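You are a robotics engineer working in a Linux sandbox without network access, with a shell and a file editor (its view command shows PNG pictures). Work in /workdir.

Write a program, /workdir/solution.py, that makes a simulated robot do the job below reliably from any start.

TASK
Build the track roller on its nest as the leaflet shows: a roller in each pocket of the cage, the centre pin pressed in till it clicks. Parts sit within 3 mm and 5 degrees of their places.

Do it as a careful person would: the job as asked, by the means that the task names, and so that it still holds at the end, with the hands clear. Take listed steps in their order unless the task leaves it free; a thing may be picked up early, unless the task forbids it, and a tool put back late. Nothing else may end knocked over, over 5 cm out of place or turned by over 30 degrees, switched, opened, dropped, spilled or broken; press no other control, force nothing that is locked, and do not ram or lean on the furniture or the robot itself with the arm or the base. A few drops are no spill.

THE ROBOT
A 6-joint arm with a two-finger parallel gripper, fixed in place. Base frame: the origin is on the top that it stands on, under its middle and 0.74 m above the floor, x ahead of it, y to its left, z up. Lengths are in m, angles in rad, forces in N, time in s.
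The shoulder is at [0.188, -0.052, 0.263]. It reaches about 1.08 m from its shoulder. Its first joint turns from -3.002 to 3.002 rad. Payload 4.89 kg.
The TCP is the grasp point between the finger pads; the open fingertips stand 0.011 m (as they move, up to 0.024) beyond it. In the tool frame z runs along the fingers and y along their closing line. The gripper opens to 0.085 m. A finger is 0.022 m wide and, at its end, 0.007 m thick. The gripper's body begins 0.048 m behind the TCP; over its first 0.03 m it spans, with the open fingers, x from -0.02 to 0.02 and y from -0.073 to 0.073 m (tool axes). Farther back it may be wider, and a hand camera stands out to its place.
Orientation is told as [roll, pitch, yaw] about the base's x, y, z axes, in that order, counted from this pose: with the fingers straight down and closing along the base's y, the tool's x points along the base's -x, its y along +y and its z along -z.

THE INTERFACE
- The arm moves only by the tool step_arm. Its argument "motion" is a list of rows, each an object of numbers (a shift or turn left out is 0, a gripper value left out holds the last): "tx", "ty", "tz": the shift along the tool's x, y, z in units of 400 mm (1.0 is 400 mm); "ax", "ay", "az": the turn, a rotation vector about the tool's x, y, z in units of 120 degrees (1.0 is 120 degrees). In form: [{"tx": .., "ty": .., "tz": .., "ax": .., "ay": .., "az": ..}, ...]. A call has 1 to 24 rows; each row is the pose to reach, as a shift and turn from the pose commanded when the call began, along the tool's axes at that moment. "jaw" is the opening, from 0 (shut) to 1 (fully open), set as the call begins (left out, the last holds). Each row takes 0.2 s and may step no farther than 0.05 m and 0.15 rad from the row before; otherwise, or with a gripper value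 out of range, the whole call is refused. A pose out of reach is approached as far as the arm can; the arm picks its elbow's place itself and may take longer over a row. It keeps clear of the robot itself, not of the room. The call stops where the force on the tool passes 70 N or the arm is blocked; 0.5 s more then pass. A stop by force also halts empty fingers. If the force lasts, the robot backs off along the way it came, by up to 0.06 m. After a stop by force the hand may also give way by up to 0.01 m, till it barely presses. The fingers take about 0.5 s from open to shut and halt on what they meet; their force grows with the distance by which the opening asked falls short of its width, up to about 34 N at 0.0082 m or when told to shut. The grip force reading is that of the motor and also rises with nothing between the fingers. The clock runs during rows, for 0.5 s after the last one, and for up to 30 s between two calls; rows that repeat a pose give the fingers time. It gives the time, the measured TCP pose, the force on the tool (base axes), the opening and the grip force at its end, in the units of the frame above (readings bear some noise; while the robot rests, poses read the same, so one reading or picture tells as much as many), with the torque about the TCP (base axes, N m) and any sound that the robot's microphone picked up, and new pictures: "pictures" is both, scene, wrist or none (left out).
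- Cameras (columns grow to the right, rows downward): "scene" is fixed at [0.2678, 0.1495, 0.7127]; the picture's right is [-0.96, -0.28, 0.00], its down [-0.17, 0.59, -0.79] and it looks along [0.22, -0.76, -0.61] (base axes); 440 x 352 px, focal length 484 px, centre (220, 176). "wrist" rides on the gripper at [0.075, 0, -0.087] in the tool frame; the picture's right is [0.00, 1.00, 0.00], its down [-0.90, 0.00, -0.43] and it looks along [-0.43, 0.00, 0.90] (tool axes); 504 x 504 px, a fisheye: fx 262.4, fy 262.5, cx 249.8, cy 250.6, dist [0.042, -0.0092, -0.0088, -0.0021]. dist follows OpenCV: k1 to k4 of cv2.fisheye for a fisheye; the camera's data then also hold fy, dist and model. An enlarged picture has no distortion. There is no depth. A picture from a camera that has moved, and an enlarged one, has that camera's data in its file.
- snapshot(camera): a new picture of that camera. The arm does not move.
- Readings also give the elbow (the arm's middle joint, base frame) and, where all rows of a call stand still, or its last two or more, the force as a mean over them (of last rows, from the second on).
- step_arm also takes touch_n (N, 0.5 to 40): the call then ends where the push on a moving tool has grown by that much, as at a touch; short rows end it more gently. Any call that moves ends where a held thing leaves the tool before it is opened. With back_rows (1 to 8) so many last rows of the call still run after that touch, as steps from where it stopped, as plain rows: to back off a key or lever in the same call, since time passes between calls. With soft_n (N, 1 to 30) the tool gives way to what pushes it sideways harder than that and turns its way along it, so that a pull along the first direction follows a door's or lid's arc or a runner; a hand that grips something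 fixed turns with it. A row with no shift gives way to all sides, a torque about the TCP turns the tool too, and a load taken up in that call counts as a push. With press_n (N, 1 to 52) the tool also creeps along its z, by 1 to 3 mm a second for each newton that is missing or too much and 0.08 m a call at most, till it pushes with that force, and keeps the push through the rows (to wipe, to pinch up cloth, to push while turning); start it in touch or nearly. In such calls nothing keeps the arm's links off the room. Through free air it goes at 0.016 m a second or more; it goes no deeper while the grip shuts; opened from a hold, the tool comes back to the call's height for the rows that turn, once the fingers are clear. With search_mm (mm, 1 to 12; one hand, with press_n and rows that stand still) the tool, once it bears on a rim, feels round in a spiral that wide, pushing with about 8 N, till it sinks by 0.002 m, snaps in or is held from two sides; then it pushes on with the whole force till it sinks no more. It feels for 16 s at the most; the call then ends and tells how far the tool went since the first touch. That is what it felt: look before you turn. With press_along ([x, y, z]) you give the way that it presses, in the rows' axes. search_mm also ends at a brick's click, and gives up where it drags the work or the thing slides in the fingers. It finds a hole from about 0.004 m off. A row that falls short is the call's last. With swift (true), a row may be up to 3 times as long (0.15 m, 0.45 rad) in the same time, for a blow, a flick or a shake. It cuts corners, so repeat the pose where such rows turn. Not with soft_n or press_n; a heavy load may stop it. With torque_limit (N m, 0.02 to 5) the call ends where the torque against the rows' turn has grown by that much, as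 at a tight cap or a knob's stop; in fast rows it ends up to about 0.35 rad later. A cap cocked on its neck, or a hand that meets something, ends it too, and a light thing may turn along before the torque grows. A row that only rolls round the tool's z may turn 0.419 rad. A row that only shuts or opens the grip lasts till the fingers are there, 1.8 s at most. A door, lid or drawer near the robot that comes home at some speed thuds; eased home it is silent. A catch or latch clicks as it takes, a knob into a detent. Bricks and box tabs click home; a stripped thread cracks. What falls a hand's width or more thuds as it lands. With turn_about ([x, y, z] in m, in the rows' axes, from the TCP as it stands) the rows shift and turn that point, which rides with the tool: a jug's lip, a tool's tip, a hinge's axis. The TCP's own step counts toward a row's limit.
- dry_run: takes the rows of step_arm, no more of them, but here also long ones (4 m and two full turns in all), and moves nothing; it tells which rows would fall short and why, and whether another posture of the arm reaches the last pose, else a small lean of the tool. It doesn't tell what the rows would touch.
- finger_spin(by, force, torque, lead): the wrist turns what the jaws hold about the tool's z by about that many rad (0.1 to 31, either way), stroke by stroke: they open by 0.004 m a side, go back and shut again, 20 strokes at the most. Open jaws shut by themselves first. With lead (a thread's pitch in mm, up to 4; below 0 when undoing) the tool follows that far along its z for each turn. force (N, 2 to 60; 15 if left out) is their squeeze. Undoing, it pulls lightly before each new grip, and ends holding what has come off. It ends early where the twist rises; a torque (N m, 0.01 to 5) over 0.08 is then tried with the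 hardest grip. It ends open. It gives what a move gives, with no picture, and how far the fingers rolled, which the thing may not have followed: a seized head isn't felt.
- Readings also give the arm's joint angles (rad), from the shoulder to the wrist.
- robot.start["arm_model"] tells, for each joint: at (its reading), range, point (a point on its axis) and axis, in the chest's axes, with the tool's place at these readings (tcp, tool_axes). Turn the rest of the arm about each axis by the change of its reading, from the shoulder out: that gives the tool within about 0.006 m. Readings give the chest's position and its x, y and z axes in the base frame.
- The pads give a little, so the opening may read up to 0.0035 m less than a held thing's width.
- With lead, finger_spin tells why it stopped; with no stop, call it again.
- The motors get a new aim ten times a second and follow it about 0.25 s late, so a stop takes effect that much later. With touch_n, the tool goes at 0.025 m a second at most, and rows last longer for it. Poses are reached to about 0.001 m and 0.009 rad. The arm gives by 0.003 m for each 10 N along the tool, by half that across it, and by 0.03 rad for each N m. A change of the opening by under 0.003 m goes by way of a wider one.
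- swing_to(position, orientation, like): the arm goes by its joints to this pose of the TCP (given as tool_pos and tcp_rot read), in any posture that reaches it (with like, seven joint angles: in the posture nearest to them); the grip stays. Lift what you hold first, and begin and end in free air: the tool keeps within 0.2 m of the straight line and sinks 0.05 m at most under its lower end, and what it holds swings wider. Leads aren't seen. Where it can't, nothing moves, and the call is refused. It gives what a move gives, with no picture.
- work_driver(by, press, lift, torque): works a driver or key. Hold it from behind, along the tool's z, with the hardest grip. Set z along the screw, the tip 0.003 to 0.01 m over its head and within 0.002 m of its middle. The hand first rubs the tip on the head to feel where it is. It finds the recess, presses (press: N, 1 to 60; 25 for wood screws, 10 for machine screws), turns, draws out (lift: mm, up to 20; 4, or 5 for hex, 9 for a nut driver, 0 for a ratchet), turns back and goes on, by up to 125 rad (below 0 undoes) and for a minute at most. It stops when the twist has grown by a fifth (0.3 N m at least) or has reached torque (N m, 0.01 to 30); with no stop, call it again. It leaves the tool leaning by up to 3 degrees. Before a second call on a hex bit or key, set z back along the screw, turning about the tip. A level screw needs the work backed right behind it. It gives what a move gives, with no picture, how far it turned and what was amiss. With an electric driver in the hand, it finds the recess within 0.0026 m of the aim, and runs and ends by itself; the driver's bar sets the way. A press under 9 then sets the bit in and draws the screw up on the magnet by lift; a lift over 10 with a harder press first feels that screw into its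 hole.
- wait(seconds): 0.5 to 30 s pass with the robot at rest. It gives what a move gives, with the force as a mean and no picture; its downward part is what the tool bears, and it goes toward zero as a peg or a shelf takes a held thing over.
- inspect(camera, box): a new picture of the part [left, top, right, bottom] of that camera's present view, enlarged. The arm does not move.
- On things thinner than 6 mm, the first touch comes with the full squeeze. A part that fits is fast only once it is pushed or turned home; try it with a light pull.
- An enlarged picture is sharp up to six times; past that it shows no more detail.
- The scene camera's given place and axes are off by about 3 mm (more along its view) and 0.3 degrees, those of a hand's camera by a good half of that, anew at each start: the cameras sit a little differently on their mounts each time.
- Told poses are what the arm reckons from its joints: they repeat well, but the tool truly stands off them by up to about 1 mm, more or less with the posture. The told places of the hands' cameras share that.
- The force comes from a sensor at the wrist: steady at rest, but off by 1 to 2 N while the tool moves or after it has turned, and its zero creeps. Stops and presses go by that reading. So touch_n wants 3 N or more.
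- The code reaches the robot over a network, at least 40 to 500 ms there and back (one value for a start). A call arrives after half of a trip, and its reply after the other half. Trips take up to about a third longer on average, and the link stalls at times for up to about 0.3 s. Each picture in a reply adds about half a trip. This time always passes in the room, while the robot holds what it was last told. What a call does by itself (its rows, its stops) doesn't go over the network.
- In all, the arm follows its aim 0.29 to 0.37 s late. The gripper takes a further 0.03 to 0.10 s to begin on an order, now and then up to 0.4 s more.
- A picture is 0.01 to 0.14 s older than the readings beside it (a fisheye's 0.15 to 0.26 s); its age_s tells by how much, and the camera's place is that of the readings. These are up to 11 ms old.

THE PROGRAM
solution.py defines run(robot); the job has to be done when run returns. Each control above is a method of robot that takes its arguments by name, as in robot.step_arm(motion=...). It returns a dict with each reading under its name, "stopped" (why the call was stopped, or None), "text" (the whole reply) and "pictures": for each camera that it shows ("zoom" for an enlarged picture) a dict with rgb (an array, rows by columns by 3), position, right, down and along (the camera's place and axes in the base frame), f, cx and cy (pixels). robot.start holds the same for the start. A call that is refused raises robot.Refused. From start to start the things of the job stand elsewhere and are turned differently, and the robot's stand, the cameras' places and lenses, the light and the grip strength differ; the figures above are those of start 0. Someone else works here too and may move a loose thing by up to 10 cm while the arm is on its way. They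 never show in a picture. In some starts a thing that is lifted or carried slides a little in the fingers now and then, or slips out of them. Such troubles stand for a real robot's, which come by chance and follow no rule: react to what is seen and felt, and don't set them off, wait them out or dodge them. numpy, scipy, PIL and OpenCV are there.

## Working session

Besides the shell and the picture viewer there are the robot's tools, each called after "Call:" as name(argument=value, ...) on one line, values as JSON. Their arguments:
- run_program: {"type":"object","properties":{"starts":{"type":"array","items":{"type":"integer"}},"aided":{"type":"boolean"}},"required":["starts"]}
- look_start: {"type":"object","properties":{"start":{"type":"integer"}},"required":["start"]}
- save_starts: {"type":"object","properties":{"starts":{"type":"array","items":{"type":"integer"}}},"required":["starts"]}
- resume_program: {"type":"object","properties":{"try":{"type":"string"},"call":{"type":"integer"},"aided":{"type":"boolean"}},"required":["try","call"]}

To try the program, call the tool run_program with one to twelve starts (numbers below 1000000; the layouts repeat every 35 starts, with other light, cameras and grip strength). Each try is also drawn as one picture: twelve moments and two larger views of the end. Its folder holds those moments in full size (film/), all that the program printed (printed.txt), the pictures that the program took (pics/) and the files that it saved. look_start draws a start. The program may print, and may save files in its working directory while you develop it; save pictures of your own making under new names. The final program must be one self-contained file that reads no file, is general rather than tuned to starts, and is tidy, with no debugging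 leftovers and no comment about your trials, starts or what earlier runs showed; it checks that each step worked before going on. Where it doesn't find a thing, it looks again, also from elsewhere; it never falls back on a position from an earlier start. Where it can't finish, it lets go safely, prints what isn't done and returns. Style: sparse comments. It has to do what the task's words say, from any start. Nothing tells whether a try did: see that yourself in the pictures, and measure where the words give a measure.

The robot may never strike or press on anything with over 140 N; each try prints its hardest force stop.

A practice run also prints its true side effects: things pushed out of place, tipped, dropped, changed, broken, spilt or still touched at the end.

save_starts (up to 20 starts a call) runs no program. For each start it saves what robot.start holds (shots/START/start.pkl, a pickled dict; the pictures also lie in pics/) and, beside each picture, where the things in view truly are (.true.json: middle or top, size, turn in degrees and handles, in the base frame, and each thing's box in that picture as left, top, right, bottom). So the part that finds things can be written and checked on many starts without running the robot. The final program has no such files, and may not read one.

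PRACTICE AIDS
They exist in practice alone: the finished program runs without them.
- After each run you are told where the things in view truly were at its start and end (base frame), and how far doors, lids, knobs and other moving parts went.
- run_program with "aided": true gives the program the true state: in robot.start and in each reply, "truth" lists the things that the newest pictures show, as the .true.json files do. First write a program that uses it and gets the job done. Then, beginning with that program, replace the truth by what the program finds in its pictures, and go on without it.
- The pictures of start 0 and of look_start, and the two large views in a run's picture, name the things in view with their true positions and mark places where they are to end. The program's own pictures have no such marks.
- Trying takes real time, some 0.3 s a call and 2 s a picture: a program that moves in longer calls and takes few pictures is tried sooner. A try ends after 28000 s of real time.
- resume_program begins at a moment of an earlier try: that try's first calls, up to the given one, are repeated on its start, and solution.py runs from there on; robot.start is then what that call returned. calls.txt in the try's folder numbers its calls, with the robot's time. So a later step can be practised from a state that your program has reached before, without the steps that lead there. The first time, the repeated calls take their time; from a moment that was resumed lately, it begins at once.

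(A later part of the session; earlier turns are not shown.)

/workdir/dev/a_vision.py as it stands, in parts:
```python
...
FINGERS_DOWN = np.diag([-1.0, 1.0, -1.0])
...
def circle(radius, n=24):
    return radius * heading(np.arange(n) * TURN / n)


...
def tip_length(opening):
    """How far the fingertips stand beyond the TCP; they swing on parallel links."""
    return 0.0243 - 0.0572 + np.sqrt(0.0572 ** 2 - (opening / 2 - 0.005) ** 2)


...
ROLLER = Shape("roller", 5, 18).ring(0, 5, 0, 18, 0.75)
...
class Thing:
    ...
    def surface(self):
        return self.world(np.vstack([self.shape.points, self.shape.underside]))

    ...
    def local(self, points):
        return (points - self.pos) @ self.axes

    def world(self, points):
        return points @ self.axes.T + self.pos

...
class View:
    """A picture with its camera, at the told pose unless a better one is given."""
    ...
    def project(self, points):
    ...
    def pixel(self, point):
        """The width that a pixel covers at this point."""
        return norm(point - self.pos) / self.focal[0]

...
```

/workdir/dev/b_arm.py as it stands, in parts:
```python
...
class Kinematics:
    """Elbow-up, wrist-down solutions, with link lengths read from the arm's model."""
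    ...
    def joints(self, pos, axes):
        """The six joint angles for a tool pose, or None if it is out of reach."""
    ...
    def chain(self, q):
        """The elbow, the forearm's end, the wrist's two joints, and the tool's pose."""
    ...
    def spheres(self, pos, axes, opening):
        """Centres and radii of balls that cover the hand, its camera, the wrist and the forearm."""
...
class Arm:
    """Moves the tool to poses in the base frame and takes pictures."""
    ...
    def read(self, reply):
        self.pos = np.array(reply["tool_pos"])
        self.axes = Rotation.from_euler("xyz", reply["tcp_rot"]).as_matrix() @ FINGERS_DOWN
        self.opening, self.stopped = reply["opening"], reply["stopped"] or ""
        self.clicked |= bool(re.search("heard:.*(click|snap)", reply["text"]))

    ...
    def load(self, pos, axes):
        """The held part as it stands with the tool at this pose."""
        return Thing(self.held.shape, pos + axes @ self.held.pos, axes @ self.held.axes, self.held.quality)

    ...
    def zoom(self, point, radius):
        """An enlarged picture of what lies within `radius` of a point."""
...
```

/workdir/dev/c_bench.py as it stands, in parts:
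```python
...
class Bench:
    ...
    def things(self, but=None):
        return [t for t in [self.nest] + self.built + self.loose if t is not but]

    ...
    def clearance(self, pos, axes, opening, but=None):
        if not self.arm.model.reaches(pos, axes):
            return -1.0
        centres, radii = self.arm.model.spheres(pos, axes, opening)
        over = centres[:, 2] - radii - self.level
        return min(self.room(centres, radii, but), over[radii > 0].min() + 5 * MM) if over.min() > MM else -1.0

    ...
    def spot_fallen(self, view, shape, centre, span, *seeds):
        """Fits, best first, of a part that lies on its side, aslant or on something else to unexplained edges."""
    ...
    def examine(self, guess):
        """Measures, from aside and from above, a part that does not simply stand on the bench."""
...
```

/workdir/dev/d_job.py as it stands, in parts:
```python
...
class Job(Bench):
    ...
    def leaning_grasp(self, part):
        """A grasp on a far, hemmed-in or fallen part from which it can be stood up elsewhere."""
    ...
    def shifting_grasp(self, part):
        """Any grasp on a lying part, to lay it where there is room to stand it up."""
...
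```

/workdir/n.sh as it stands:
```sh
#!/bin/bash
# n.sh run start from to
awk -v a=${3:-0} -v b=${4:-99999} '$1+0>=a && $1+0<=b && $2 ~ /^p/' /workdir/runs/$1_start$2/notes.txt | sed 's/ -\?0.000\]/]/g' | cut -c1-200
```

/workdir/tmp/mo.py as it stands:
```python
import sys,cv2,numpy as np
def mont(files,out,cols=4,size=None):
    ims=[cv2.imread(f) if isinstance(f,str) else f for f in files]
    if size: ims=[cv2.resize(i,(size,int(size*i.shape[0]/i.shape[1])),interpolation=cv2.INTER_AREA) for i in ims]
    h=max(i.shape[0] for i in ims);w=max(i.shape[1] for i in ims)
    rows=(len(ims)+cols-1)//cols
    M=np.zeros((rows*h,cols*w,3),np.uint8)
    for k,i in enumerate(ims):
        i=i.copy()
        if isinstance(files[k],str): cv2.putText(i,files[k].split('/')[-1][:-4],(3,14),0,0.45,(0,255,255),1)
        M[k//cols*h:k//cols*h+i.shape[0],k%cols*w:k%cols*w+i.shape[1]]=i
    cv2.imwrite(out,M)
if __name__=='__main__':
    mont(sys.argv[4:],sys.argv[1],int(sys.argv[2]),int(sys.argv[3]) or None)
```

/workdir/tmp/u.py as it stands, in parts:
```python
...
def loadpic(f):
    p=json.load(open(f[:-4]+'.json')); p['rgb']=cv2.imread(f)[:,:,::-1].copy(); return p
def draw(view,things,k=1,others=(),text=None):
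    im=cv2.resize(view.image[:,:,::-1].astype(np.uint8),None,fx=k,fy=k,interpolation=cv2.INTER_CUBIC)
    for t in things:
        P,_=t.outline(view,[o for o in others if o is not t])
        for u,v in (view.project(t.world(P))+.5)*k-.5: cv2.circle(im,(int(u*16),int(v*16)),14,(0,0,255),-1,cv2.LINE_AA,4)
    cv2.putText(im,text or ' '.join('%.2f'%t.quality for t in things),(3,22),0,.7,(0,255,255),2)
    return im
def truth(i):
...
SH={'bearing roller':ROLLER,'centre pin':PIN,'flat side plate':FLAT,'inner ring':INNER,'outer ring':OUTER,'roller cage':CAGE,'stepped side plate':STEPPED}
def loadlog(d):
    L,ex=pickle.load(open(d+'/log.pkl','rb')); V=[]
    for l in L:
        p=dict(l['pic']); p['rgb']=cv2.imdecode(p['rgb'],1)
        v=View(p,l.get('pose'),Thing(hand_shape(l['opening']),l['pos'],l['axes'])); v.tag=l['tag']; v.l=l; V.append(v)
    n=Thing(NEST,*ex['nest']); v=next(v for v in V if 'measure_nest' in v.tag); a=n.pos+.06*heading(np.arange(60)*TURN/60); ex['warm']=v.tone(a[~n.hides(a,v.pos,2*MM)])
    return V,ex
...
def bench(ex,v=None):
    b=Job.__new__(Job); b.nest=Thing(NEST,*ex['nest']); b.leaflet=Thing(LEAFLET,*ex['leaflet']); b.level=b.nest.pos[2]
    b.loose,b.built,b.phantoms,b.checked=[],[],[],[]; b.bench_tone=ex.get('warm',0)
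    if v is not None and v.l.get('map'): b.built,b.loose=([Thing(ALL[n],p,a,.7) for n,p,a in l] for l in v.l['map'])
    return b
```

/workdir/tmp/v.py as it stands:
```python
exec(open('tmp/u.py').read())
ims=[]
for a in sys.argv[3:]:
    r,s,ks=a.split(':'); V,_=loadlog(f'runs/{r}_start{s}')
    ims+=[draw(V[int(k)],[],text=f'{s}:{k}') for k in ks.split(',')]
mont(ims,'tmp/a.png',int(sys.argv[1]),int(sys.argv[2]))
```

```bash
cd /workdir && ./n.sh 016 26 90 | grep -v "settle\|rollers \|confirm" | tail -32; grep -A14 Traceback runs/016_start26/notes.txt | tail -5; echo; ./n.sh 016 33 310 620 | grep -v "settle" | cut -c1-170 | head -40
```

```text
98 p15 MISHAP the flat side plate is not where it was
100 p16 rearrange flat side plate [0.827 -0.510 0.005] 0.0000 0.7228 0.0800
112 p16 STOP stopped in row 9: the held thing left the tool; the commanded pose is now the measured one [0.725 -0.460 0.075] 0.0000
112 p16 MISHAP the flat side plate slipped out
120 p18 rearrange roller [0.740 -0.692 0.010] 0.0000 0.8536 0.2400
136 p18 put down True 0.2380 True [-1.472 -0.271 -0.100]
149 p20 took stepped side plate 0.0570 [-0.221 -0.163 -0.157] 0.7838
157 p21 grip [0.009 0.020] 0.0030 0.8495
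168 p21 insert False [-0.171 0.040 0.042]
183 p24 STOP stopped in row 1: the force on the tool passed its limit at 70 N (the readings are from after the stop); the commanded pose is now the measured one [0.415 -0.553 0.025] 0.0464
183 p25 took roller cage 0.0464 [-0.035 -0.201 -0.025] 0.8146
189 p26 grip [1.152 0.370 0.005] -0.0174 0.3885
189 p26 SLID [-0.389 0.193 4.685] 0.0239 0.8200 [0.595 -0.466 0.046]
189 p26 MISHAP the roller cage slid in the fingers
201 p26 put down True 0.0309 True [-0.503 -0.286 -0.027]
218 p30 took roller cage 0.0464 [0.019 -0.028 0.014] 0.8324
223 p31 grip [0.031 -0.014] 0.0061 0.8451
236 p31 insert False [0.066 -0.012 0.114]
251 p35 took roller 0.0099 [-0.226 -0.039 -0.151] 0.8093
257 p36 grip [0.108 -0.093 0.001] -0.0043 0.7955
266 p36 insert False [0.001 -0.201 -0.148]
282 p40 took roller 0.0099 [-0.164 -0.354 -0.116] 0.7074
289 p41 grip [0.074 0.007] -0.0074 0.6965
294 p41 insert False [-0.616 0.495 -0.304]
312 p45 took roller 0.0099 [0.109 -0.073 0.076] 0.7349
318 p46 grip [0.097 -0.024] -0.0086 0.7716
326 p46 insert False [-0.009 -0.027 -0.120]
342 p50 took roller 0.0099 [0.031 0.003 0.022] 0.6278
349 p51 grip [0.185 0.048] -0.0238 0.6372
349 p51 SLID [14.576 7.760 -8.623] 0.5137 0.7056 [0.581 -0.438 0.069]
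349 p51 MISHAP the roller slid in the fingers
349 p51 Traceback (most recent call last):
    ~~~~~~~~~~~~~^^
  File "solution.py", line 1246, in put_down
    raise GiveUp(f"there is no room to put down the {shape.name}")
<run_path>.GiveUp: there is no room to put down the roller


312 p54 took roller 0.0099 [0.180 -0.050 0.126] 0.8229
318 p54 DROP roller 0.0200 [0.466 -0.467 0.093]
319 p54 MISHAP the roller slipped (test 0.020)
324 p56 confirm roller [-1.506 -1.491 0.391] 0.5206 0.0000
324 p56 rollers [0.851 0.898 0.878 0.884 0.892 0.852 0.343 0.342] 0.8221 [0.212 0.220] 0.0149
329 p58 confirm roller [0.232 -1.078 -2.935] 0.5356 0.0000
329 p58 rollers [0.849 0.905 0.886 0.879 0.886 0.851 0.374 0.377] 0.8289 [-0.106 0.045] 0.0150
331 p59 fallen roller 0.1300 [0.469 -0.470 0.018] 0.0112 0.6069 [0.474 -0.473 0.018] 0.6266 0.5193
342 p61 fallen roller 0.0150 [0.469 -0.471 0.019] 0.0349 0.7746 [0.469 -0.471 0.019] 0.0346 0.7703
342 p61 examine roller [0.469 -0.470 0.018] 0.00 0.77 [0.469 -0.470 0.018] 0.00 0.78 [0.469 -0.470 0.018] 0.00 0.77 [0.469 -0.470 0.018] 0.00 0.77
349 p63 fallen roller 0.0150 [0.469 -0.471 0.019] 0.0340 0.7726 [0.469 -0.471 0.019] 0.0325 0.7738
349 p63 examine roller [0.469 -0.470 0.018] 0.00 0.74 [0.469 -0.470 0.018] 0.00 0.74 [0.469 -0.470 0.018] 0.00 0.74 [0.469 -0.470 0.018] 0.00 0.75
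349 p63 rearrange roller [0.469 -0.470 0.018] 0.0000 0.7465 -0.0000
366 p63 put down True -0.0020 True [-0.152 -0.096 0.066]
375 p65 confirm roller [-0.070 -0.041 -0.017] 0.8593 0.0000
375 p65 rollers [0.846 0.909 0.896 0.881 0.906 0.838 0.355 0.355] 0.8181 [-0.203 -0.040] 0.0173
384 p67 took roller 0.0099 [-0.076 -0.070 -0.053] 0.8492
387 p68 grip [0.031 0.003] -0.0075 0.8298
392 p68 insert False [-0.288 -0.148 0.042]
399 p70 confirm roller [0.071 -0.095 0.081] 0.8361 0.0000
399 p70 rollers [0.862 0.907 0.860 0.885 0.884 0.837 0.850 0.356] 0.8299 [0.246 -0.047] 0.0126
409 p72 took roller 0.0099 [0.108 -0.076 0.070] 0.7461
418 p73 grip [0.040 -0.019] -0.0019 0.8096
424 p73 insert False [-0.036 -0.015 -6.133]
430 p75 confirm roller [-0.147 0.227 -0.209] 0.8857 0.0000
430 p75 rollers [0.874 0.917 0.872 0.862 0.852 0.860 0.887 0.913] 0.8281 [-0.146 0.128] 0.0104
434 p76 rearrange inner ring [0.271 -0.199 0.009] 0.0000 0.8911 -0.0000
448 p76 put down True 0.0000 True [-0.260 -0.151 -0.154]
453 p77 rearrange inner ring [0.271 -0.203 0.009] 0.0000 0.8933 -0.0000
466 p77 put down True -0.0020 True [-0.140 0.067 0.173]
472 p78 rearrange inner ring [0.271 -0.203 0.009] 0.0000 0.8991 -0.0000
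485 p78 put down True 0.0000 True [-0.167 -0.274 -0.500]
491 p79 rearrange inner ring [0.271 -0.203 0.009] 0.0000 0.8975 -0.0000
505 p79 put down True -0.0000 True [-0.191 -0.052 -0.840]
510 p80 rearrange inner ring [0.271 -0.203 0.009] 0.0000 0.8996 -0.0000
525 p80 put down True 0.0020 True [-0.630 0.030 0.100]
530 p81 rearrange inner ring [0.271 -0.203 0.009] 0.0000 0.8936 -0.0000
543 p81 put down True 0.0020 True [-0.257 0.378 -0.227]
548 p82 rearrange inner ring [0.271 -0.202 0.009] 0.0000 0.8961 -0.0000
563 p82 put down True 0.0020 True [-0.670 -0.179 -0.227]
```

```bash
cd /workdir && awk '$2+0>=0' runs/016_start26/calls.txt | grep -n -i -B4 -A1 "passed\|force on" | cut -c1-260 | head -20; sed -n 1,3p runs/016_start26/calls.txt | cut -c1-200;  ./n.sh 016 34 420 560 | grep -v "settle" | cut -c1-170; echo; ./n.sh 016 17 430 620 | grep -v "settle" | cut -c1-170
```

```text
1 0.1 s snapshot
2 5.3 s step_arm
3 6.3 s step_arm
425 p61 DROP roller 0.0010 [0.763 0.071 0.097]
426 p61 MISHAP the roller slipped (test 0.001)
431 p63 confirm roller [-1.549 1.676 0.783] 0.5012 0.0000
431 p63 rollers [0.897 0.871 0.866 0.876 0.891 0.874 0.873 0.415] 0.8287 [-0.028 0.104] -0.0118
437 p65 confirm roller [-2.273 1.429 2.340] 0.4342 0.0000
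438 p66 fallen roller 0.1300 [0.799 0.039 0.010] 0.7110 0.5506 [0.799 0.038 0.010] 0.7601 0.5514
450 p68 fallen roller 0.0150 [0.799 0.039 0.005] 1.5844 0.7762 [0.799 0.039 0.005] 1.5768 0.7727
450 p68 examine roller [0.799 0.039 0.005] 1.58 0.70 [0.799 0.039 0.005] 1.58 0.71 [0.799 0.039 0.005] 1.58 0.65 [0.799 0.039 0.010] 0.64 0.46
455 p70 fallen roller 0.0150 [0.799 0.040 0.005] 1.5676 0.6737 [0.799 0.040 0.005] 1.5712 0.6685
455 p70 examine roller [0.799 0.040 0.005] 1.58 0.67 [0.799 0.040 0.005] 1.58 0.66 [0.798 0.039 0.010] 0.60 0.40 [0.799 0.040 0.005] 1.57 0.67
455 p70 rearrange roller [0.799 0.040 0.005] 1.5754 0.6686 0.4000
468 p70 MISHAP the grip missed the roller
470 p71 fallen roller 0.1300 [0.798 0.038 0.006] 1.6603 0.6222 [0.797 0.038 0.006] 1.6416 0.6207
481 p73 fallen roller 0.0150 [0.798 0.039 0.006] 1.6008 0.7375 [0.797 0.039 0.006] 1.6152 0.7316
481 p73 examine roller [0.798 0.039 0.006] 1.60 0.69 [0.797 0.039 0.005] 1.55 0.67 [0.797 0.039 0.005] 1.55 0.66 [0.798 0.039 0.006] 1.60 0.70
487 p75 fallen roller 0.0150 [0.798 0.040 0.006] 1.6110 0.7397 [0.798 0.040 0.006] 1.6180 0.7376
487 p75 examine roller [0.797 0.040 0.005] 1.58 0.74 [0.797 0.040 0.005] 1.58 0.75 [0.797 0.040 0.005] 1.58 0.75 [0.797 0.040 0.005] 1.58 0.74
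487 p75 rearrange roller [0.797 0.040 0.005] 1.5764 0.7536 0.5600
499 p75 MISHAP the grip missed the roller
502 p76 fallen roller 0.1300 [0.797 0.040 0.010] 0.6446 0.5433
514 p78 fallen roller 0.0150 [0.797 0.040 0.010] 0.6132 0.5349 [0.797 0.040 0.010] 0.6834 0.5263
514 p78 examine roller [0.797 0.040 0.010] 0.58 0.42 [0.797 0.040 0.010] 0.67 0.43 [0.797 0.040 0.006] 1.61 0.00 [0.797 0.040 0.010] 0.59 0.42
523 p81 confirm roller [0.441 -0.120 -0.651] 0.8781 0.0000
523 p81 rollers [0.840 0.821 0.812 0.846 0.858 0.902 0.899 0.222] 0.8242 [0.406 -0.199] -0.0115
525 p82 MISHAP the roller is not where it was
527 p83 fallen roller 0.1300
536 p84 fallen roller 0.1100 [0.797 0.040 0.009] 0.8532 0.5263 [0.803 0.039 0.009] 0.0000 0.5217
545 p86 fallen roller 0.0150 [0.797 0.040 0.010] 0.6681 0.5535 [0.797 0.040 0.010] 0.6597 0.5357
545 p86 examine roller [0.797 0.040 0.010] 0.68 0.42 [0.797 0.040 0.010] 0.69 0.42 [0.797 0.040 0.010] 0.80 0.40
548 p87 fallen roller 0.1100
557 p88 fallen roller 0.1100

435 p59 DROP roller 0.0200 [0.687 -0.281 0.093]
437 p59 MISHAP the roller slipped (test 0.020)
444 p61 confirm roller [-1.438 -0.689 -0.877] 0.4911 0.0000
450 p63 confirm roller [-1.955 -1.379 -0.482] 0.4424 0.0000
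452 p64 fallen roller 0.1300 [0.697 -0.273 0.005] 1.4446 0.6874 [0.697 -0.273 0.005] 1.4548 0.6782
466 p66 fallen roller 0.0150 [0.694 -0.272 0.005] 1.5556 0.6736 [0.694 -0.272 0.005] 1.5948 0.6580
466 p66 examine roller [0.695 -0.272 0.005] 1.69 0.56 [0.694 -0.272 0.004] 1.56 0.62 [0.695 -0.272 0.005] 1.69 0.56 [0.695 -0.272 0.005] 1.55 0.62
473 p68 fallen roller 0.0150 [0.695 -0.272 0.004] 1.5687 0.7012 [0.695 -0.272 0.004] 1.5636 0.6837
473 p68 examine roller [0.695 -0.272 0.005] 1.56 0.69 [0.695 -0.272 0.004] 1.56 0.69 [0.695 -0.273 0.005] 1.60 0.70 [0.695 -0.273 0.005] 1.59 0.66
473 p68 rearrange roller [0.695 -0.273 0.005] 1.5961 0.7007 0.4800
493 p68 MISHAP the grip missed the roller
495 p69 fallen roller 0.1300 [0.695 -0.273 0.005] 1.4951 0.6155 [0.692 -0.271 0.005] 1.5886 0.6335
508 p71 fallen roller 0.0150 [0.692 -0.272 0.005] 1.5379 0.5688 [0.692 -0.271 0.005] 1.5692 0.5689
508 p71 examine roller [0.693 -0.272 0.004] 1.57 0.63 [0.693 -0.272 0.005] 1.60 0.60 [0.693 -0.272 0.005] 1.60 0.61
515 p73 fallen roller 0.0150 [0.693 -0.272 0.005] 1.6269 0.6338 [0.692 -0.271 0.005] 1.5365 0.5409
515 p73 examine roller [0.693 -0.272 0.005] 1.60 0.62 [0.693 -0.271 0.004] 1.57 0.64 [0.693 -0.271 0.004] 1.57 0.64 [0.693 -0.271 0.004] 1.57 0.64
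515 p73 rearrange roller [0.693 -0.271 0.004] 1.5720 0.6432 0.4800
534 p73 put down False 0.4800 True [-0.279 0.198 0.082]
545 p75 fallen roller 0.0150 [0.730 -0.239 0.004] 1.5664 0.7612 [0.730 -0.240 0.005] 1.6127 0.7431
545 p75 examine roller [0.730 -0.239 0.005] 1.58 0.75 [0.730 -0.239 0.004] 1.58 0.75 [0.730 -0.239 0.005] 1.58 0.75 [0.730 -0.239 0.005] 1.58 0.75
545 p75 rearrange roller [0.730 -0.239 0.005] 1.5810 0.7547 1.0400
559 p75 STOP stopped in row 7: the arm was blocked (forearm on something outside); the commanded pose is now the measured one [0.733 -0.221 0.051] 0.0182
561 p75 MISHAP the fingers met something beside the roller
569 p77 fallen roller 0.0150 [0.730 -0.239 0.004] 1.5791 0.8163 [0.730 -0.239 0.004] 1.5686 0.8097
569 p77 examine roller [0.730 -0.239 0.004] 1.57 0.78 [0.730 -0.239 0.004] 1.58 0.77 [0.730 -0.239 0.004] 1.57 0.79 [0.730 -0.239 0.004] 1.58 0.79
569 p77 rearrange roller [0.730 -0.239 0.004] 1.5737 0.7949 1.0400
579 p77 STOP stopped in row 7: the arm was blocked (forearm on something outside); the commanded pose is now the measured one [0.733 -0.221 0.053] 0.0182
581 p77 MISHAP the fingers met something beside the roller
589 p79 fallen roller 0.0150 [0.730 -0.242 0.009] 0.0468 0.5454
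589 p79 examine roller [0.731 -0.241 0.008] 0.00 0.35 [0.730 -0.239 0.004] 1.57 0.00 [0.730 -0.240 0.008] 0.00 0.38
589 p79 MISHAP the roller is not where it was
592 p80 fallen roller 0.1300
602 p81 fallen roller 0.1100
612 p82 fallen roller 0.1100
620 p83 fallen roller 0.1100
```

```bash
cd /workdir && python3 tmp/v.py 4 400 016:34:70,71,75 016:17:68,75,80 016:26:24,25 && ls runs/016_start17/film runs/016_start17/pics | head -30
```

```text
runs/016_start17/film:
00_0s.png
01_31s.png
02_78s.png
03_122s.png
04_181s.png
05_251s.png
06_316s.png
07_444s.png
08_619s.png
09_776s.png
10_921s.png
11_1068s.png

runs/016_start17/pics:
000_scene.json
000_scene.png
000_wrist.json
000_wrist.png
001_scene.json
001_scene.png
005_zoom.json
005_zoom.png
006_wrist.json
006_wrist.png
007_scene.json
007_scene.png
009_zoom.json
009_zoom.png
012_zoom.json
```

View /workdir/tmp/a.png

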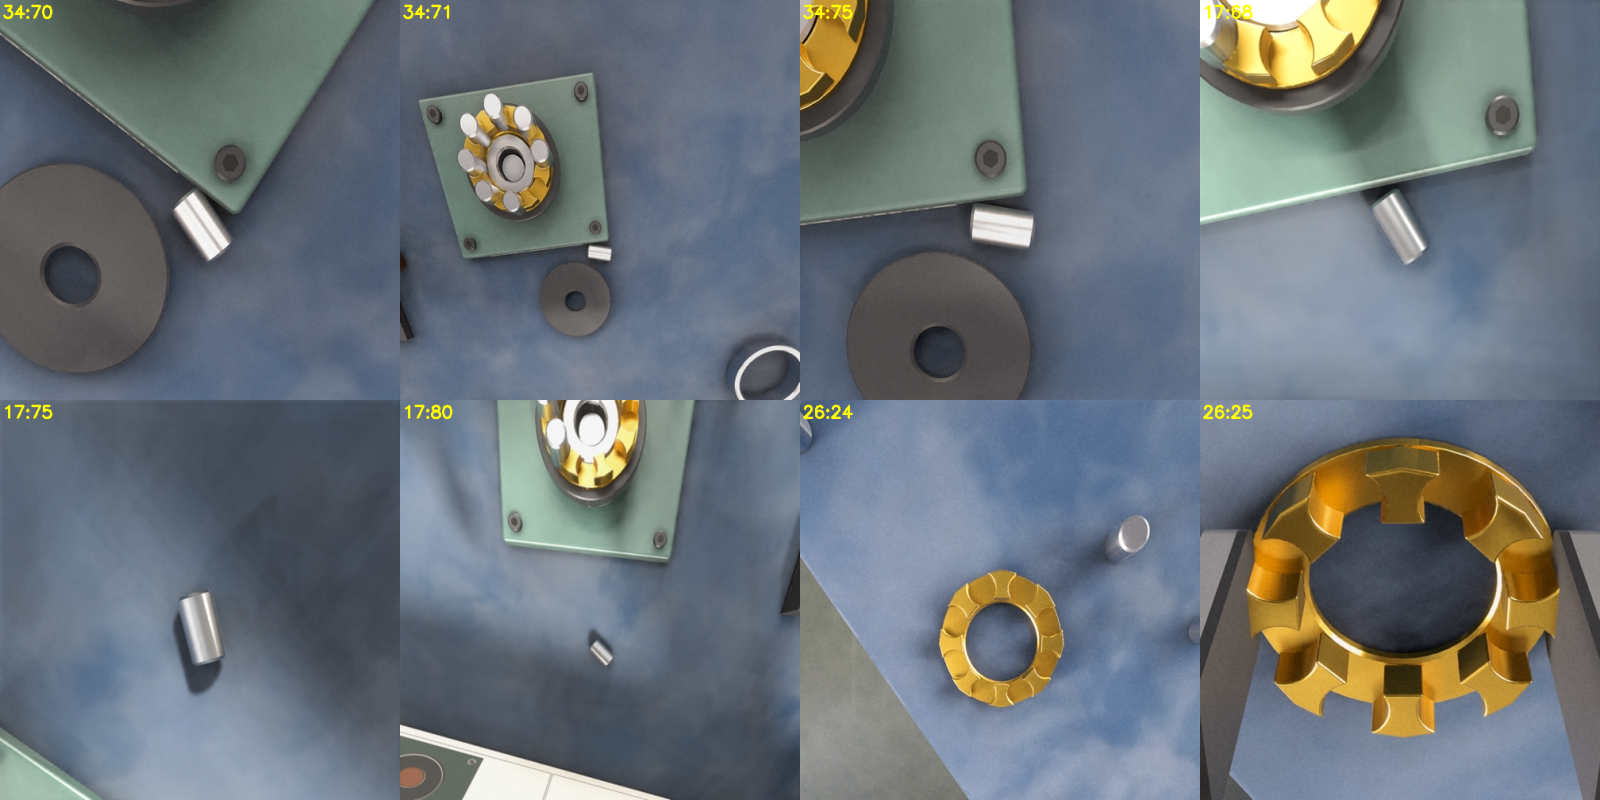

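View /workdir/runs/016_start17/film.png

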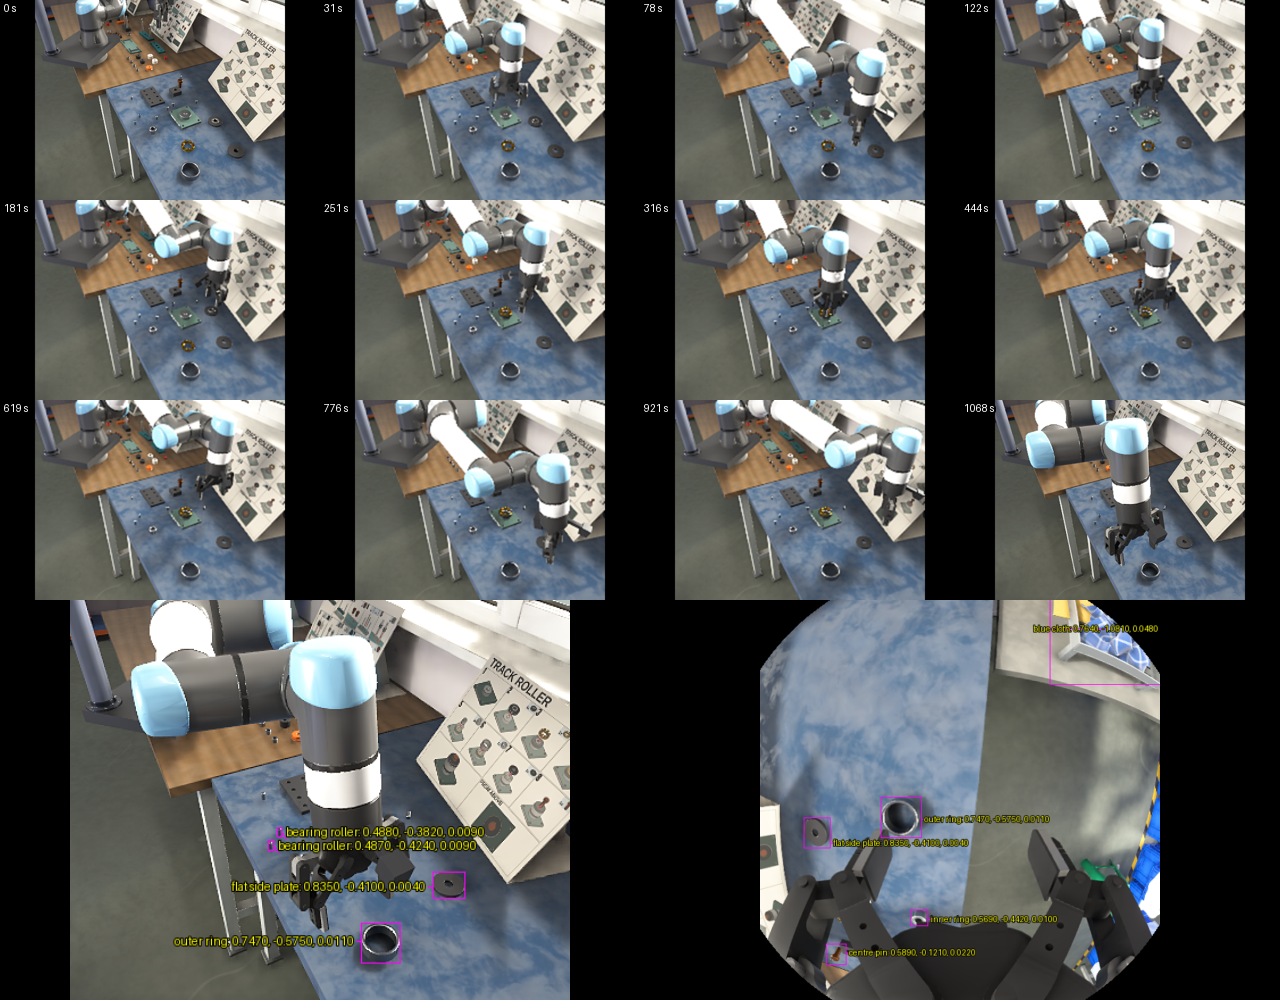

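```bash
cd /workdir && cat >> tmp/u.py <<'EOF'
def witharm(b,s,v):
    a=Arm.__new__(Arm); st=pickle.load(open(f'shots/{s}/start.pkl','rb')); a.model=Kinematics(st); a.held=None
    a.pos=a.aim=v.l['pos']; a.axes=a.aim_axes=v.l['axes']; a.opening=v.l['opening']
    a.camera,a.camera_axes=(v.l['pose'][0]-a.pos)@a.axes,a.axes.T@v.l['pose'][1]; b.arm=a
    feet=b.leaflet.world(np.array([[-0.15,0,0],[0.15,0,0]])); b.ground=Delaunay(np.vstack([feet]+[t.surface[::20] for t in b.things()])[:,:2]); return b
EOF
cat > tmp/t.py <<'EOF'
exec(open('tmp/u.py').read())
V,ex=loadlog('runs/016_start17'); b=witharm(bench(ex,V[76]),17,V[75])
b.look_at=lambda p,r,slant:V[(74,75)[slant==0]]
g=b.spot_fallen(V[75],ROLLER,np.r_[.73,-.239,0],.02)[0]; f=b.examine(g)
pos,axes=b.leaning_grasp(f); print(pos,axes)
m=b.arm.model; print(m.shoulder,m.upper,m.fore,m.side,m.wrist,m.hand)
for p in (pos,np.array([.733,-.221,.051])):
    q=m.joints(p,axes); print(q); print(*[(c,b.nest.local(c),b.leaflet.local(c)) for c in m.chain(q)[:4]],sep='\n')
print(b.nest.local(b.leaflet.pos),b.leaflet.yaw-b.nest.yaw)
for t in truth(17): print(t['name'],t['centre'],t['size']) if t['name'] not in SH else 0
EOF
python3 tmp/t.py
```

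```text
fallen roller 0.02 [ 0.73  -0.239  0.004] 1.566 0.763 [ 0.73  -0.239  0.005] 1.581 0.76
fallen roller 0.015 [ 0.73  -0.239  0.004] 1.573 0.765 [ 0.73  -0.239  0.004] 1.574 0.763
examine roller [ 0.73  -0.239  0.005] 1.58 0.75 [ 0.73  -0.239  0.005] 1.58 0.75 [ 0.73  -0.239  0.005] 1.58 0.75 [ 0.73  -0.239  0.005] 1.58 0.75
[ 0.7279 -0.2204  0.0234] [[ 0.0649 -0.9936  0.0927]
 [-0.5698 -0.1132 -0.8139]
 [ 0.8192  0.     -0.5735]]
[0.0601 0.0001 0.2629] 0.42498912304369585 0.39194124065807673 0.13398683 0.09999741999999999 0.24211831999999997
[-0.2453  1.0618  1.6278  3.1544  2.445  -2.1498]
(array([ 0.4201, -0.09  ,  0.47  ]), array([-0.3393, -0.0098,  0.4706]), array([-0.3117, -0.2817,  0.47  ]))
(array([ 0.5862, -0.1316,  0.1174]), array([-0.1928,  0.0787,  0.118 ]), array([-0.1856, -0.1659,  0.1174]))
(array([ 0.6187, -0.0016,  0.1174]), array([-0.262 ,  0.1934,  0.118 ]), array([-0.2763, -0.0673,  0.1174]))
(array([ 0.7054, -0.0233,  0.1623]), array([-0.1855,  0.2396,  0.1628]), array([-0.2105, -0.0068,  0.1623]))
[-0.2443  1.0094  1.6326  3.1057  2.4455 -2.1484]
(array([ 0.4092, -0.0869,  0.4892]), array([-0.3493, -0.0153,  0.4897]), array([-0.3203, -0.2892,  0.4892]))
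(array([ 0.5914, -0.1323,  0.1451]), array([-0.1886,  0.0819,  0.1457]), array([-0.1822, -0.162 ,  0.1451]))
(array([ 0.6238, -0.0023,  0.1451]), array([-0.258 ,  0.1965,  0.1457]), array([-0.2729, -0.0634,  0.1451]))
(array([ 0.7106, -0.0239,  0.1899]), array([-0.1814,  0.2428,  0.1904]), array([-0.2071, -0.0028,  0.1899]))
[0.0221 0.2044 0.0006] -0.20016555301028827
belt pulley [0.387, -0.009, 0.007] [0.036, 0.036, 0.014]
spacer sleeve [0.333, -0.047, 0.006] [0.017, 0.017, 0.012]
nylon roller [0.392, 0.064, 0.01] [0.03, 0.03, 0.02]
```

```bash
cd /workdir && cat > tmp/t.py <<'EOF'
exec(open('tmp/u.py').read())
V,ex=loadlog('runs/016_start17'); b=witharm(bench(ex,V[76]),17,V[75]); print(b.leaflet.middle,np.degrees(b.leaflet.yaw), b.leaflet.world(np.array([0,.076,.133])))
ims=[]
P=np.array([[0.5914,-0.1323,0.1451],[0.6238,-0.0023,0.1451],[0.7106,-0.0239,0.1899],[.733,-.221,.051]])
for f in ('006_wrist','007_scene'):
    v=View(loadpic(f'runs/016_start17/pics/{f}.png')); im=draw(v,[b.leaflet],2)
    cv2.polylines(im,[(v.project(P)*2).astype(np.int32)],False,(0,255,0),2); ims.append(im)
ims.append(cv2.imread('runs/016_start17/film/00_0s.png'))
mont(ims,'tmp/a.png',3,640)
EOF
python3 tmp/t.py; grep -h -o '"name": "leaflet"[^}]*' shots/17/pics/*.true.json | cut -c1-200
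```

```text
[ 0.8268 -0.1954  0.1325] -56.63328197449516 [ 0.8903 -0.1536  0.133 ]
```

View /workdir/tmp/a.png

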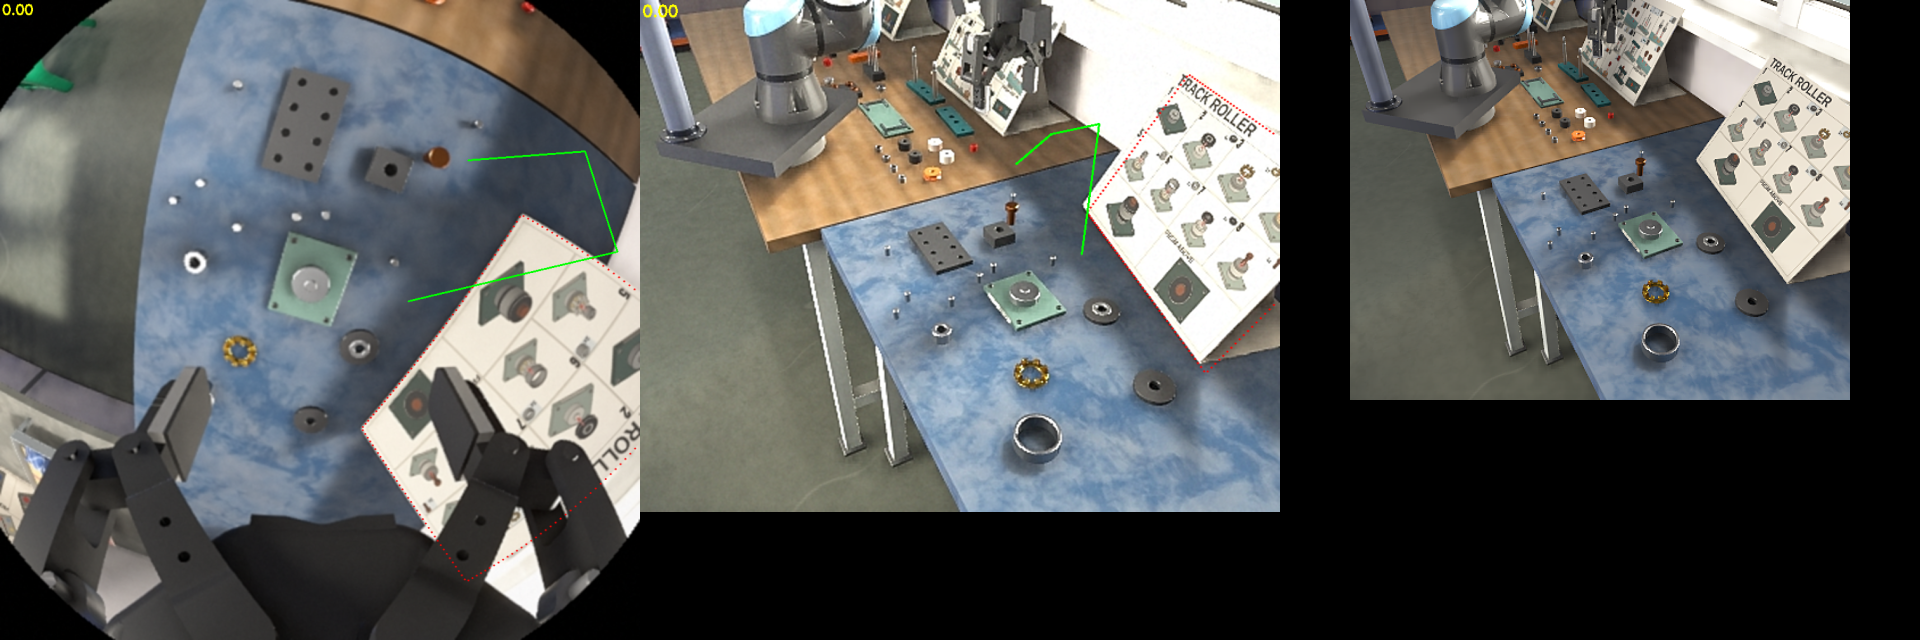

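```bash
cd /workdir && awk '$2>550 && $2<562' runs/016_start17/calls.txt; awk '$2>176 && $2<185' runs/016_start26/calls.txt; awk '$2>454 && $2<470' runs/016_start34/calls.txt; cat > solution.py <<'EOF'
def run(robot):
    print(robot.start["text"][:900])
    robot.inspect(camera="scene", box=[220, 0, 440, 176])
EOF
```

```text
249 552.4 s step_arm
250 555.7 s step_arm
251 559.0 s step_arm
252 561.2 s step_arm
88 177.0 s step_arm
89 177.1 s inspect
90 179.8 s step_arm
91 181.8 s step_arm
92 182.8 s step_arm
93 182.9 s inspect
260 455.3 s step_arm
261 455.4 s inspect
262 460.0 s step_arm
263 462.1 s step_arm
264 463.6 s step_arm
265 465.4 s step_arm
266 467.5 s step_arm
267 469.6 s step_arm
268 469.7 s inspect
```

Call:
resume_program(try="016_start17", call=251, aided=true)

```text
start 17: the program ran to its end; ended at 560 s after 1 calls; force stops 0; side effects: none; picture: runs/017_start17/film.png
truly, at the start (base frame, m): stepped side plate middle [0.788, -0.31, 0.005], turned 120.0 degrees; roller cage middle [0.714, -0.469, 0.005], turned 17.0 degrees; inner ring middle [0.569, -0.442, 0.01], turned -151.0 degrees; outer ring middle [0.747, -0.575, 0.011], turned 40.0 degrees; flat side plate middle [0.88, -0.438, 0.004], turned 132.0 degrees; bearing roller middle [0.598, -0.267, 0.009], turned 178.0 degrees; bearing roller middle [0.488, -0.382, 0.009], turned 1.0 degrees; bearing roller middle [0.487, -0.424, 0.009], turned 108.0 degrees; bearing roller middle [0.407, -0.284, 0.009], turned 174.0 degrees; bearing roller middle [0.572, -0.045, 0.009], turned 65.0 degrees; bearing roller middle [0.559, -0.37, 0.009], turned 78.0 degrees; bearing roller middle [0.583, -0.3, 0.009], turned 58.0 degrees; centre pin middle [0.589, -0.121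, 0.022], turned -46.0 degrees; belt pulley middle [0.387, -0.009, 0.007], turned -45.0 degrees; spacer sleeve middle [0.333, -0.047, 0.006], turned -45.0 degrees; nylon roller middle [0.392, 0.064, 0.01], turned -45.0 degrees
truly, at the end (base frame, m): stepped side plate middle [0.666, -0.324, 0.029], turned 166.0 degrees; roller cage middle [0.667, -0.324, 0.037], turned 90.0 degrees; inner ring middle [0.569, -0.442, 0.01], turned -151.0 degrees; outer ring middle [0.747, -0.575, 0.011], turned 40.0 degrees; flat side plate middle [0.835, -0.41, 0.004], turned 132.0 degrees; bearing roller middle [0.73, -0.239, 0.005], turned -173.0 degrees; bearing roller middle [0.488, -0.382, 0.009], turned 1.0 degrees; bearing roller middle [0.487, -0.424, 0.009], turned 108.0 degrees; bearing roller middle [0.407, -0.284, 0.009], turned 174.0 degrees; bearing roller middle [0.572, -0.045, 0.009], turned 65.0 degrees; bearing roller middle [0.681, -0.338, 0.044], turned -120.0 degrees; bearing roller middle [0.687, -0.324, 0.044], turned 100.0 degrees; bearing roller middle [0.583, -0.3, 0.009], turned 58.0 degrees; centre pin middle [0.589, -0.121, 0.022], turned -46.0 degrees; leaflet middle [0.903, -0.142, 0.133], turned -57.0 degrees; belt pulley middle [0.387, -0.009, 0.007], turned -45.0 degrees
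clock: 559.0
tool_pos: [0.7326, -0.2207, 0.0515]
tcp_rot: [-0.038, 1.044, 1.654]
wrist_force: [-0.3, -0.1, -0.5]
wrist_torque: [-0.07, -0.04, 0.02]
opening: 0.0182
gripper_force: 0.1
joint angles: [-0.229, 1.058, 0.0, 1.618, 3.22, 2.515, -2.189]
elbow: [0.422, -0.077, 0.4722]
joints allow a turn about the tool's z of: [5.236, -0.873]
the forearm leant on something, up to 78 N
chest position: [0.0001, 0.0001, 0.2629]
chest axes: [[1.0, 0.0, 0.0], [0.0, 1.0, 0.0], [0.0, 0.0, 1.0]]
hardest press of base, trunk or arm so far: 77 N
stops so far: 1
stopped in row 7: the arm was blocked (forearm on something outside); the commanded pose is now the measured one
```

Call:
resume_program(try="016_start26", call=91, aided=true)

```text
start 26: the program ran to its end; ended at 182 s after 1 calls; force stops 0; side effects: none; picture: runs/018_start26/film.png
truly, at the start (base frame, m): stepped side plate middle [0.693, -0.632, 0.005], turned 39.0 degrees; roller cage middle [0.416, -0.553, 0.005], turned -143.0 degrees; inner ring middle [0.666, -0.357, 0.01], turned -39.0 degrees; outer ring middle [0.775, -0.731, 0.011], turned -48.0 degrees; flat side plate middle [0.888, -0.534, 0.004], turned -114.0 degrees; bearing roller middle [0.633, -0.305, 0.009], turned 146.0 degrees; bearing roller middle [0.469, -0.284, 0.009], turned -6.0 degrees; bearing roller middle [0.45, -0.51, 0.009], turned 53.0 degrees; bearing roller middle [0.74, -0.691, 0.009], turned -15.0 degrees; bearing roller middle [0.333, -0.508, 0.009], turned 57.0 degrees; bearing roller middle [0.556, -0.369, 0.009], turned 11.0 degrees; bearing roller middle [0.494, -0.528, 0.009], turned -91.0 degrees; bearing roller middle [0.649, -0.411, 0.009], turned 154.0 degrees; centre pin middle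 [0.314, -0.367, 0.022], turned -133.0 degrees; spacer sleeve middle [0.262, -0.189, 0.006], turned -45.0 degrees; spacer sleeve middle [0.228, -0.155, 0.006], turned -45.0 degrees
truly, at the end (base frame, m): stepped side plate middle [0.595, -0.465, 0.029], turned 173.0 degrees; roller cage middle [0.416, -0.553, 0.005], turned -143.0 degrees; inner ring middle [0.666, -0.357, 0.01], turned -39.0 degrees; outer ring middle [0.754, -0.54, 0.011], turned -48.0 degrees; flat side plate middle [0.773, -0.464, 0.004], turned -121.0 degrees; bearing roller middle [0.633, -0.305, 0.009], turned 146.0 degrees; bearing roller middle [0.469, -0.284, 0.009], turned -6.0 degrees; bearing roller middle [0.45, -0.51, 0.009], turned 53.0 degrees; bearing roller middle [0.333, -0.508, 0.009], turned 57.0 degrees; bearing roller middle [0.556, -0.369, 0.009], turned 11.0 degrees; bearing roller middle [0.494, -0.528, 0.009], turned -91.0 degrees; bearing roller middle [0.649, -0.411, 0.009], turned 154.0 degrees; centre pin middle [0.314, -0.367, 0.022], turned -133.0 degrees; belt pulley middle [0.316, -0.151, 0.007], turned -45.0 degrees
clock: 181.8
tool_pos: [0.4141, -0.5536, 0.0241]
tcp_rot: [-0.002, 0.005, -1.333]
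wrist_force: [-0.5, 0.3, -0.1]
wrist_torque: [-0.05, -0.05, -0.01]
opening: 0.0573
gripper_force: 0.1
joint angles: [-1.206, 0.768, 0.0, 1.684, 2.445, 1.571, 0.126]
elbow: [0.172, -0.2729, 0.5689]
joints allow a turn about the tool's z of: [2.793, -3.142]
chest position: [0.0001, 0.0002, 0.2629]
chest axes: [[1.0, 0.0, 0.0], [0.0, 1.0, 0.0], [0.0, 0.0, 1.0]]
```

```bash
cd /workdir && ls runs/017_start17/pics runs/017_start17/film; cat > tmp/t.py <<'EOF'
exec(open('tmp/u.py').read())
V,ex=loadlog('runs/016_start17'); b=witharm(bench(ex,V[76]),17,V[75])
axes=Rotation.from_euler('xyz',[-0.038, 1.044, 1.654]).as_matrix()@FINGERS_DOWN; pos=np.array([0.7326, -0.2207, 0.0515])
m=b.arm.model; print(m.joints(pos,axes)); c,r=m.spheres(pos,axes,.018)
for p in m.chain(m.joints(pos,axes))[:4]: print(p,b.nest.local(p))
ims=[]
for f in sorted(glob.glob('runs/017_start17/pics/*zoom.png'))[-1:]:
    v=View(loadpic(f)); ims.append(draw(v,[],2)); im=draw(v,[b.leaflet],2)
    for p,q in zip(c,r): cv2.circle(im,tuple((v.project(p)*2).astype(int)),int(2*q/v.pixel(p)),(0,255,0),1)
    ims.append(im)
mont(ims,'tmp/a.png',2,800)
EOF
python3 tmp/t.py
```

```text
runs/017_start17/film:
00_0s.png
01_22s.png
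02_54s.png
03_84s.png
04_115s.png
05_152s.png
06_191s.png
07_237s.png
08_297s.png
09_377s.png
10_471s.png
11_560s.png

runs/017_start17/pics:
296_zoom.json
296_zoom.png
[-0.2292  1.057   1.6183  3.2161  2.5155 -2.1864]
[ 0.4205 -0.084   0.4718] [-0.3433 -0.0052  0.4724]
[ 0.5921 -0.124   0.1217] [-0.1939  0.0882  0.1222]
[0.6226 0.0064 0.1217] [-0.265   0.2018  0.1222]
[ 0.7061 -0.013   0.1731] [-0.1923  0.2473  0.1737]
```

View /workdir/tmp/a.png

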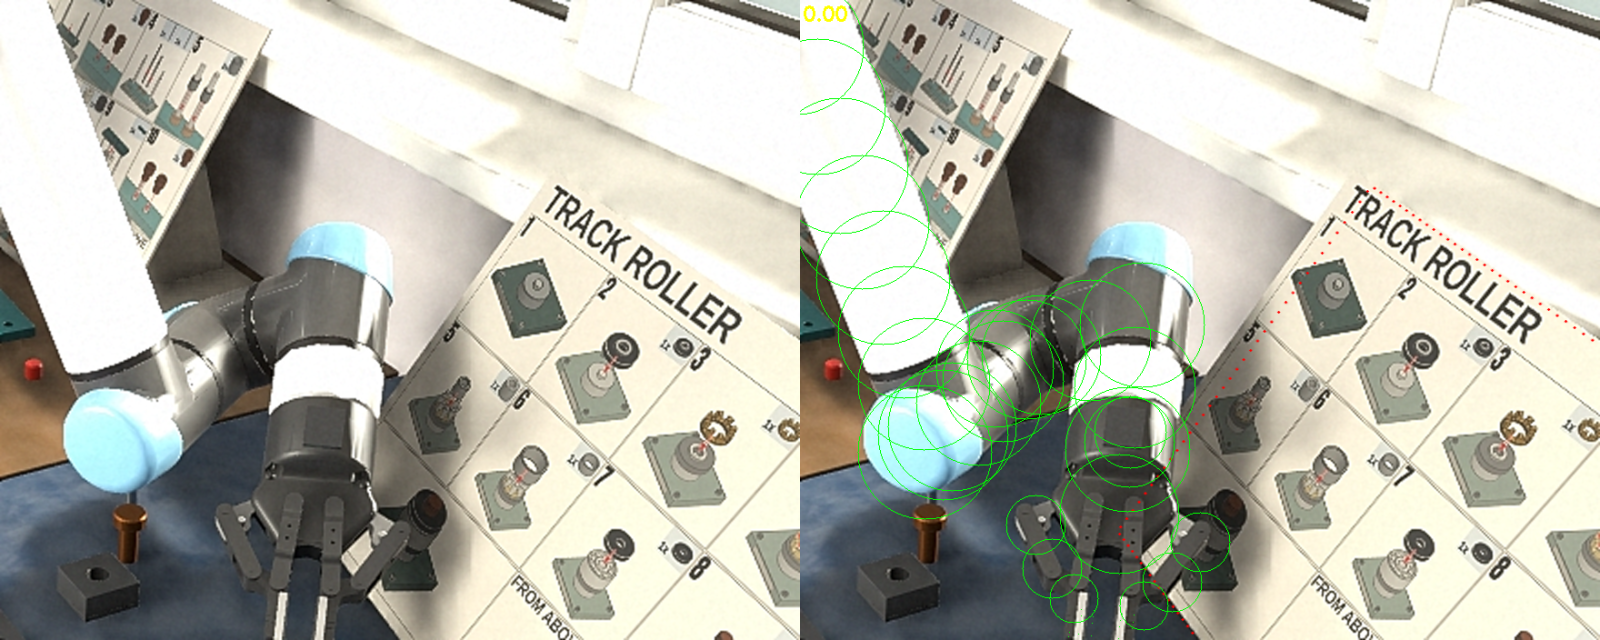

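```bash
cd /workdir && awk '$2>486 && $2<500' runs/016_start34/calls.txt; cat > tmp/t.py <<'EOF'
exec(open('tmp/u.py').read())
note=lambda *a:0
for s,ks,p in ((34,(69,70),(.799,.04)),(34,(74,75),(.799,.04)),(17,(67,68),(.695,-.272)),(17,(72,73),(.695,-.272))):
    V,ex=loadlog(f'runs/016_start{s}'); b=witharm(bench(ex,V[ks[1]]),s,V[ks[1]])
    b.look_at=lambda p,r,slant:V[ks[slant==0]]
    g=b.spot_fallen(V[ks[1]],ROLLER,np.r_[p,0],.02)[0]; f=b.examine(g)
    pos,axes=b.shifting_grasp(f); w=np.ptp(f.surface@axes[:,1]); print(f.middle,b.level,'axis in tool',f.axes[:,2]@axes,'mid in tool',((f.middle-pos)@axes-[0,0,tip_length(w)])*1e3,w,[b.clearance(pos,axes,o) for o in (w+.008,w+.004,w,w-.004,.01)])
EOF
python3 tmp/t.py
```

```text
275 486.8 s step_arm
276 487.0 s inspect
277 491.1 s step_arm
278 493.6 s step_arm
279 494.5 s step_arm
280 496.0 s step_arm
281 497.1 s step_arm
282 499.2 s step_arm
[0.7986 0.0395 0.0053] 0.00031895051861539556 axis in tool [ 0.1782 -0.9808  0.0794] mid in tool [-7.0863  0.      1.8125] 0.019298124124957794 [np.float64(0.0011893669969521153), np.float64(0.0009407575654280208), np.float64(0.0007579076602241969), np.float64(0.0006401318573164873), np.float64(0.000621258409363961)]
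[0.7975 0.0395 0.0054] 0.00031895051861539556 axis in tool [-0.0084 -0.9999  0.0133] mid in tool [-8.7799  0.      1.3886] 0.018130477366479214 [np.float64(0.0013041466816912947), np.float64(0.0012162665486676692), np.float64(0.001065597163185215), np.float64(0.0009746469547258513), np.float64(0.0009430481771297173)]
[ 0.6946 -0.2725  0.0046] -0.0005810494813846077 axis in tool [0.8743 0.     0.4854] mid in tool [-6.9067  0.     -1.4854] 0.009982065796282469 [np.float64(0.0019501805900690589), np.float64(0.002776587944165826), np.float64(0.003573209781971627), np.float64(0.004340100285172781), np.float64(0.003569704439259566)]
[ 0.6927 -0.2716  0.0046] -0.0005810494813846077 axis in tool [0.8756 0.     0.4831] mid in tool [-6.9172 -0.     -1.4651] 0.009983107448737094 [np.float64(0.001538617909379529), np.float64(0.0023265752892233024), np.float64(0.0030844879141843015), np.float64(0.003812410466233339), np.float64(0.0030813502031420553)]
```

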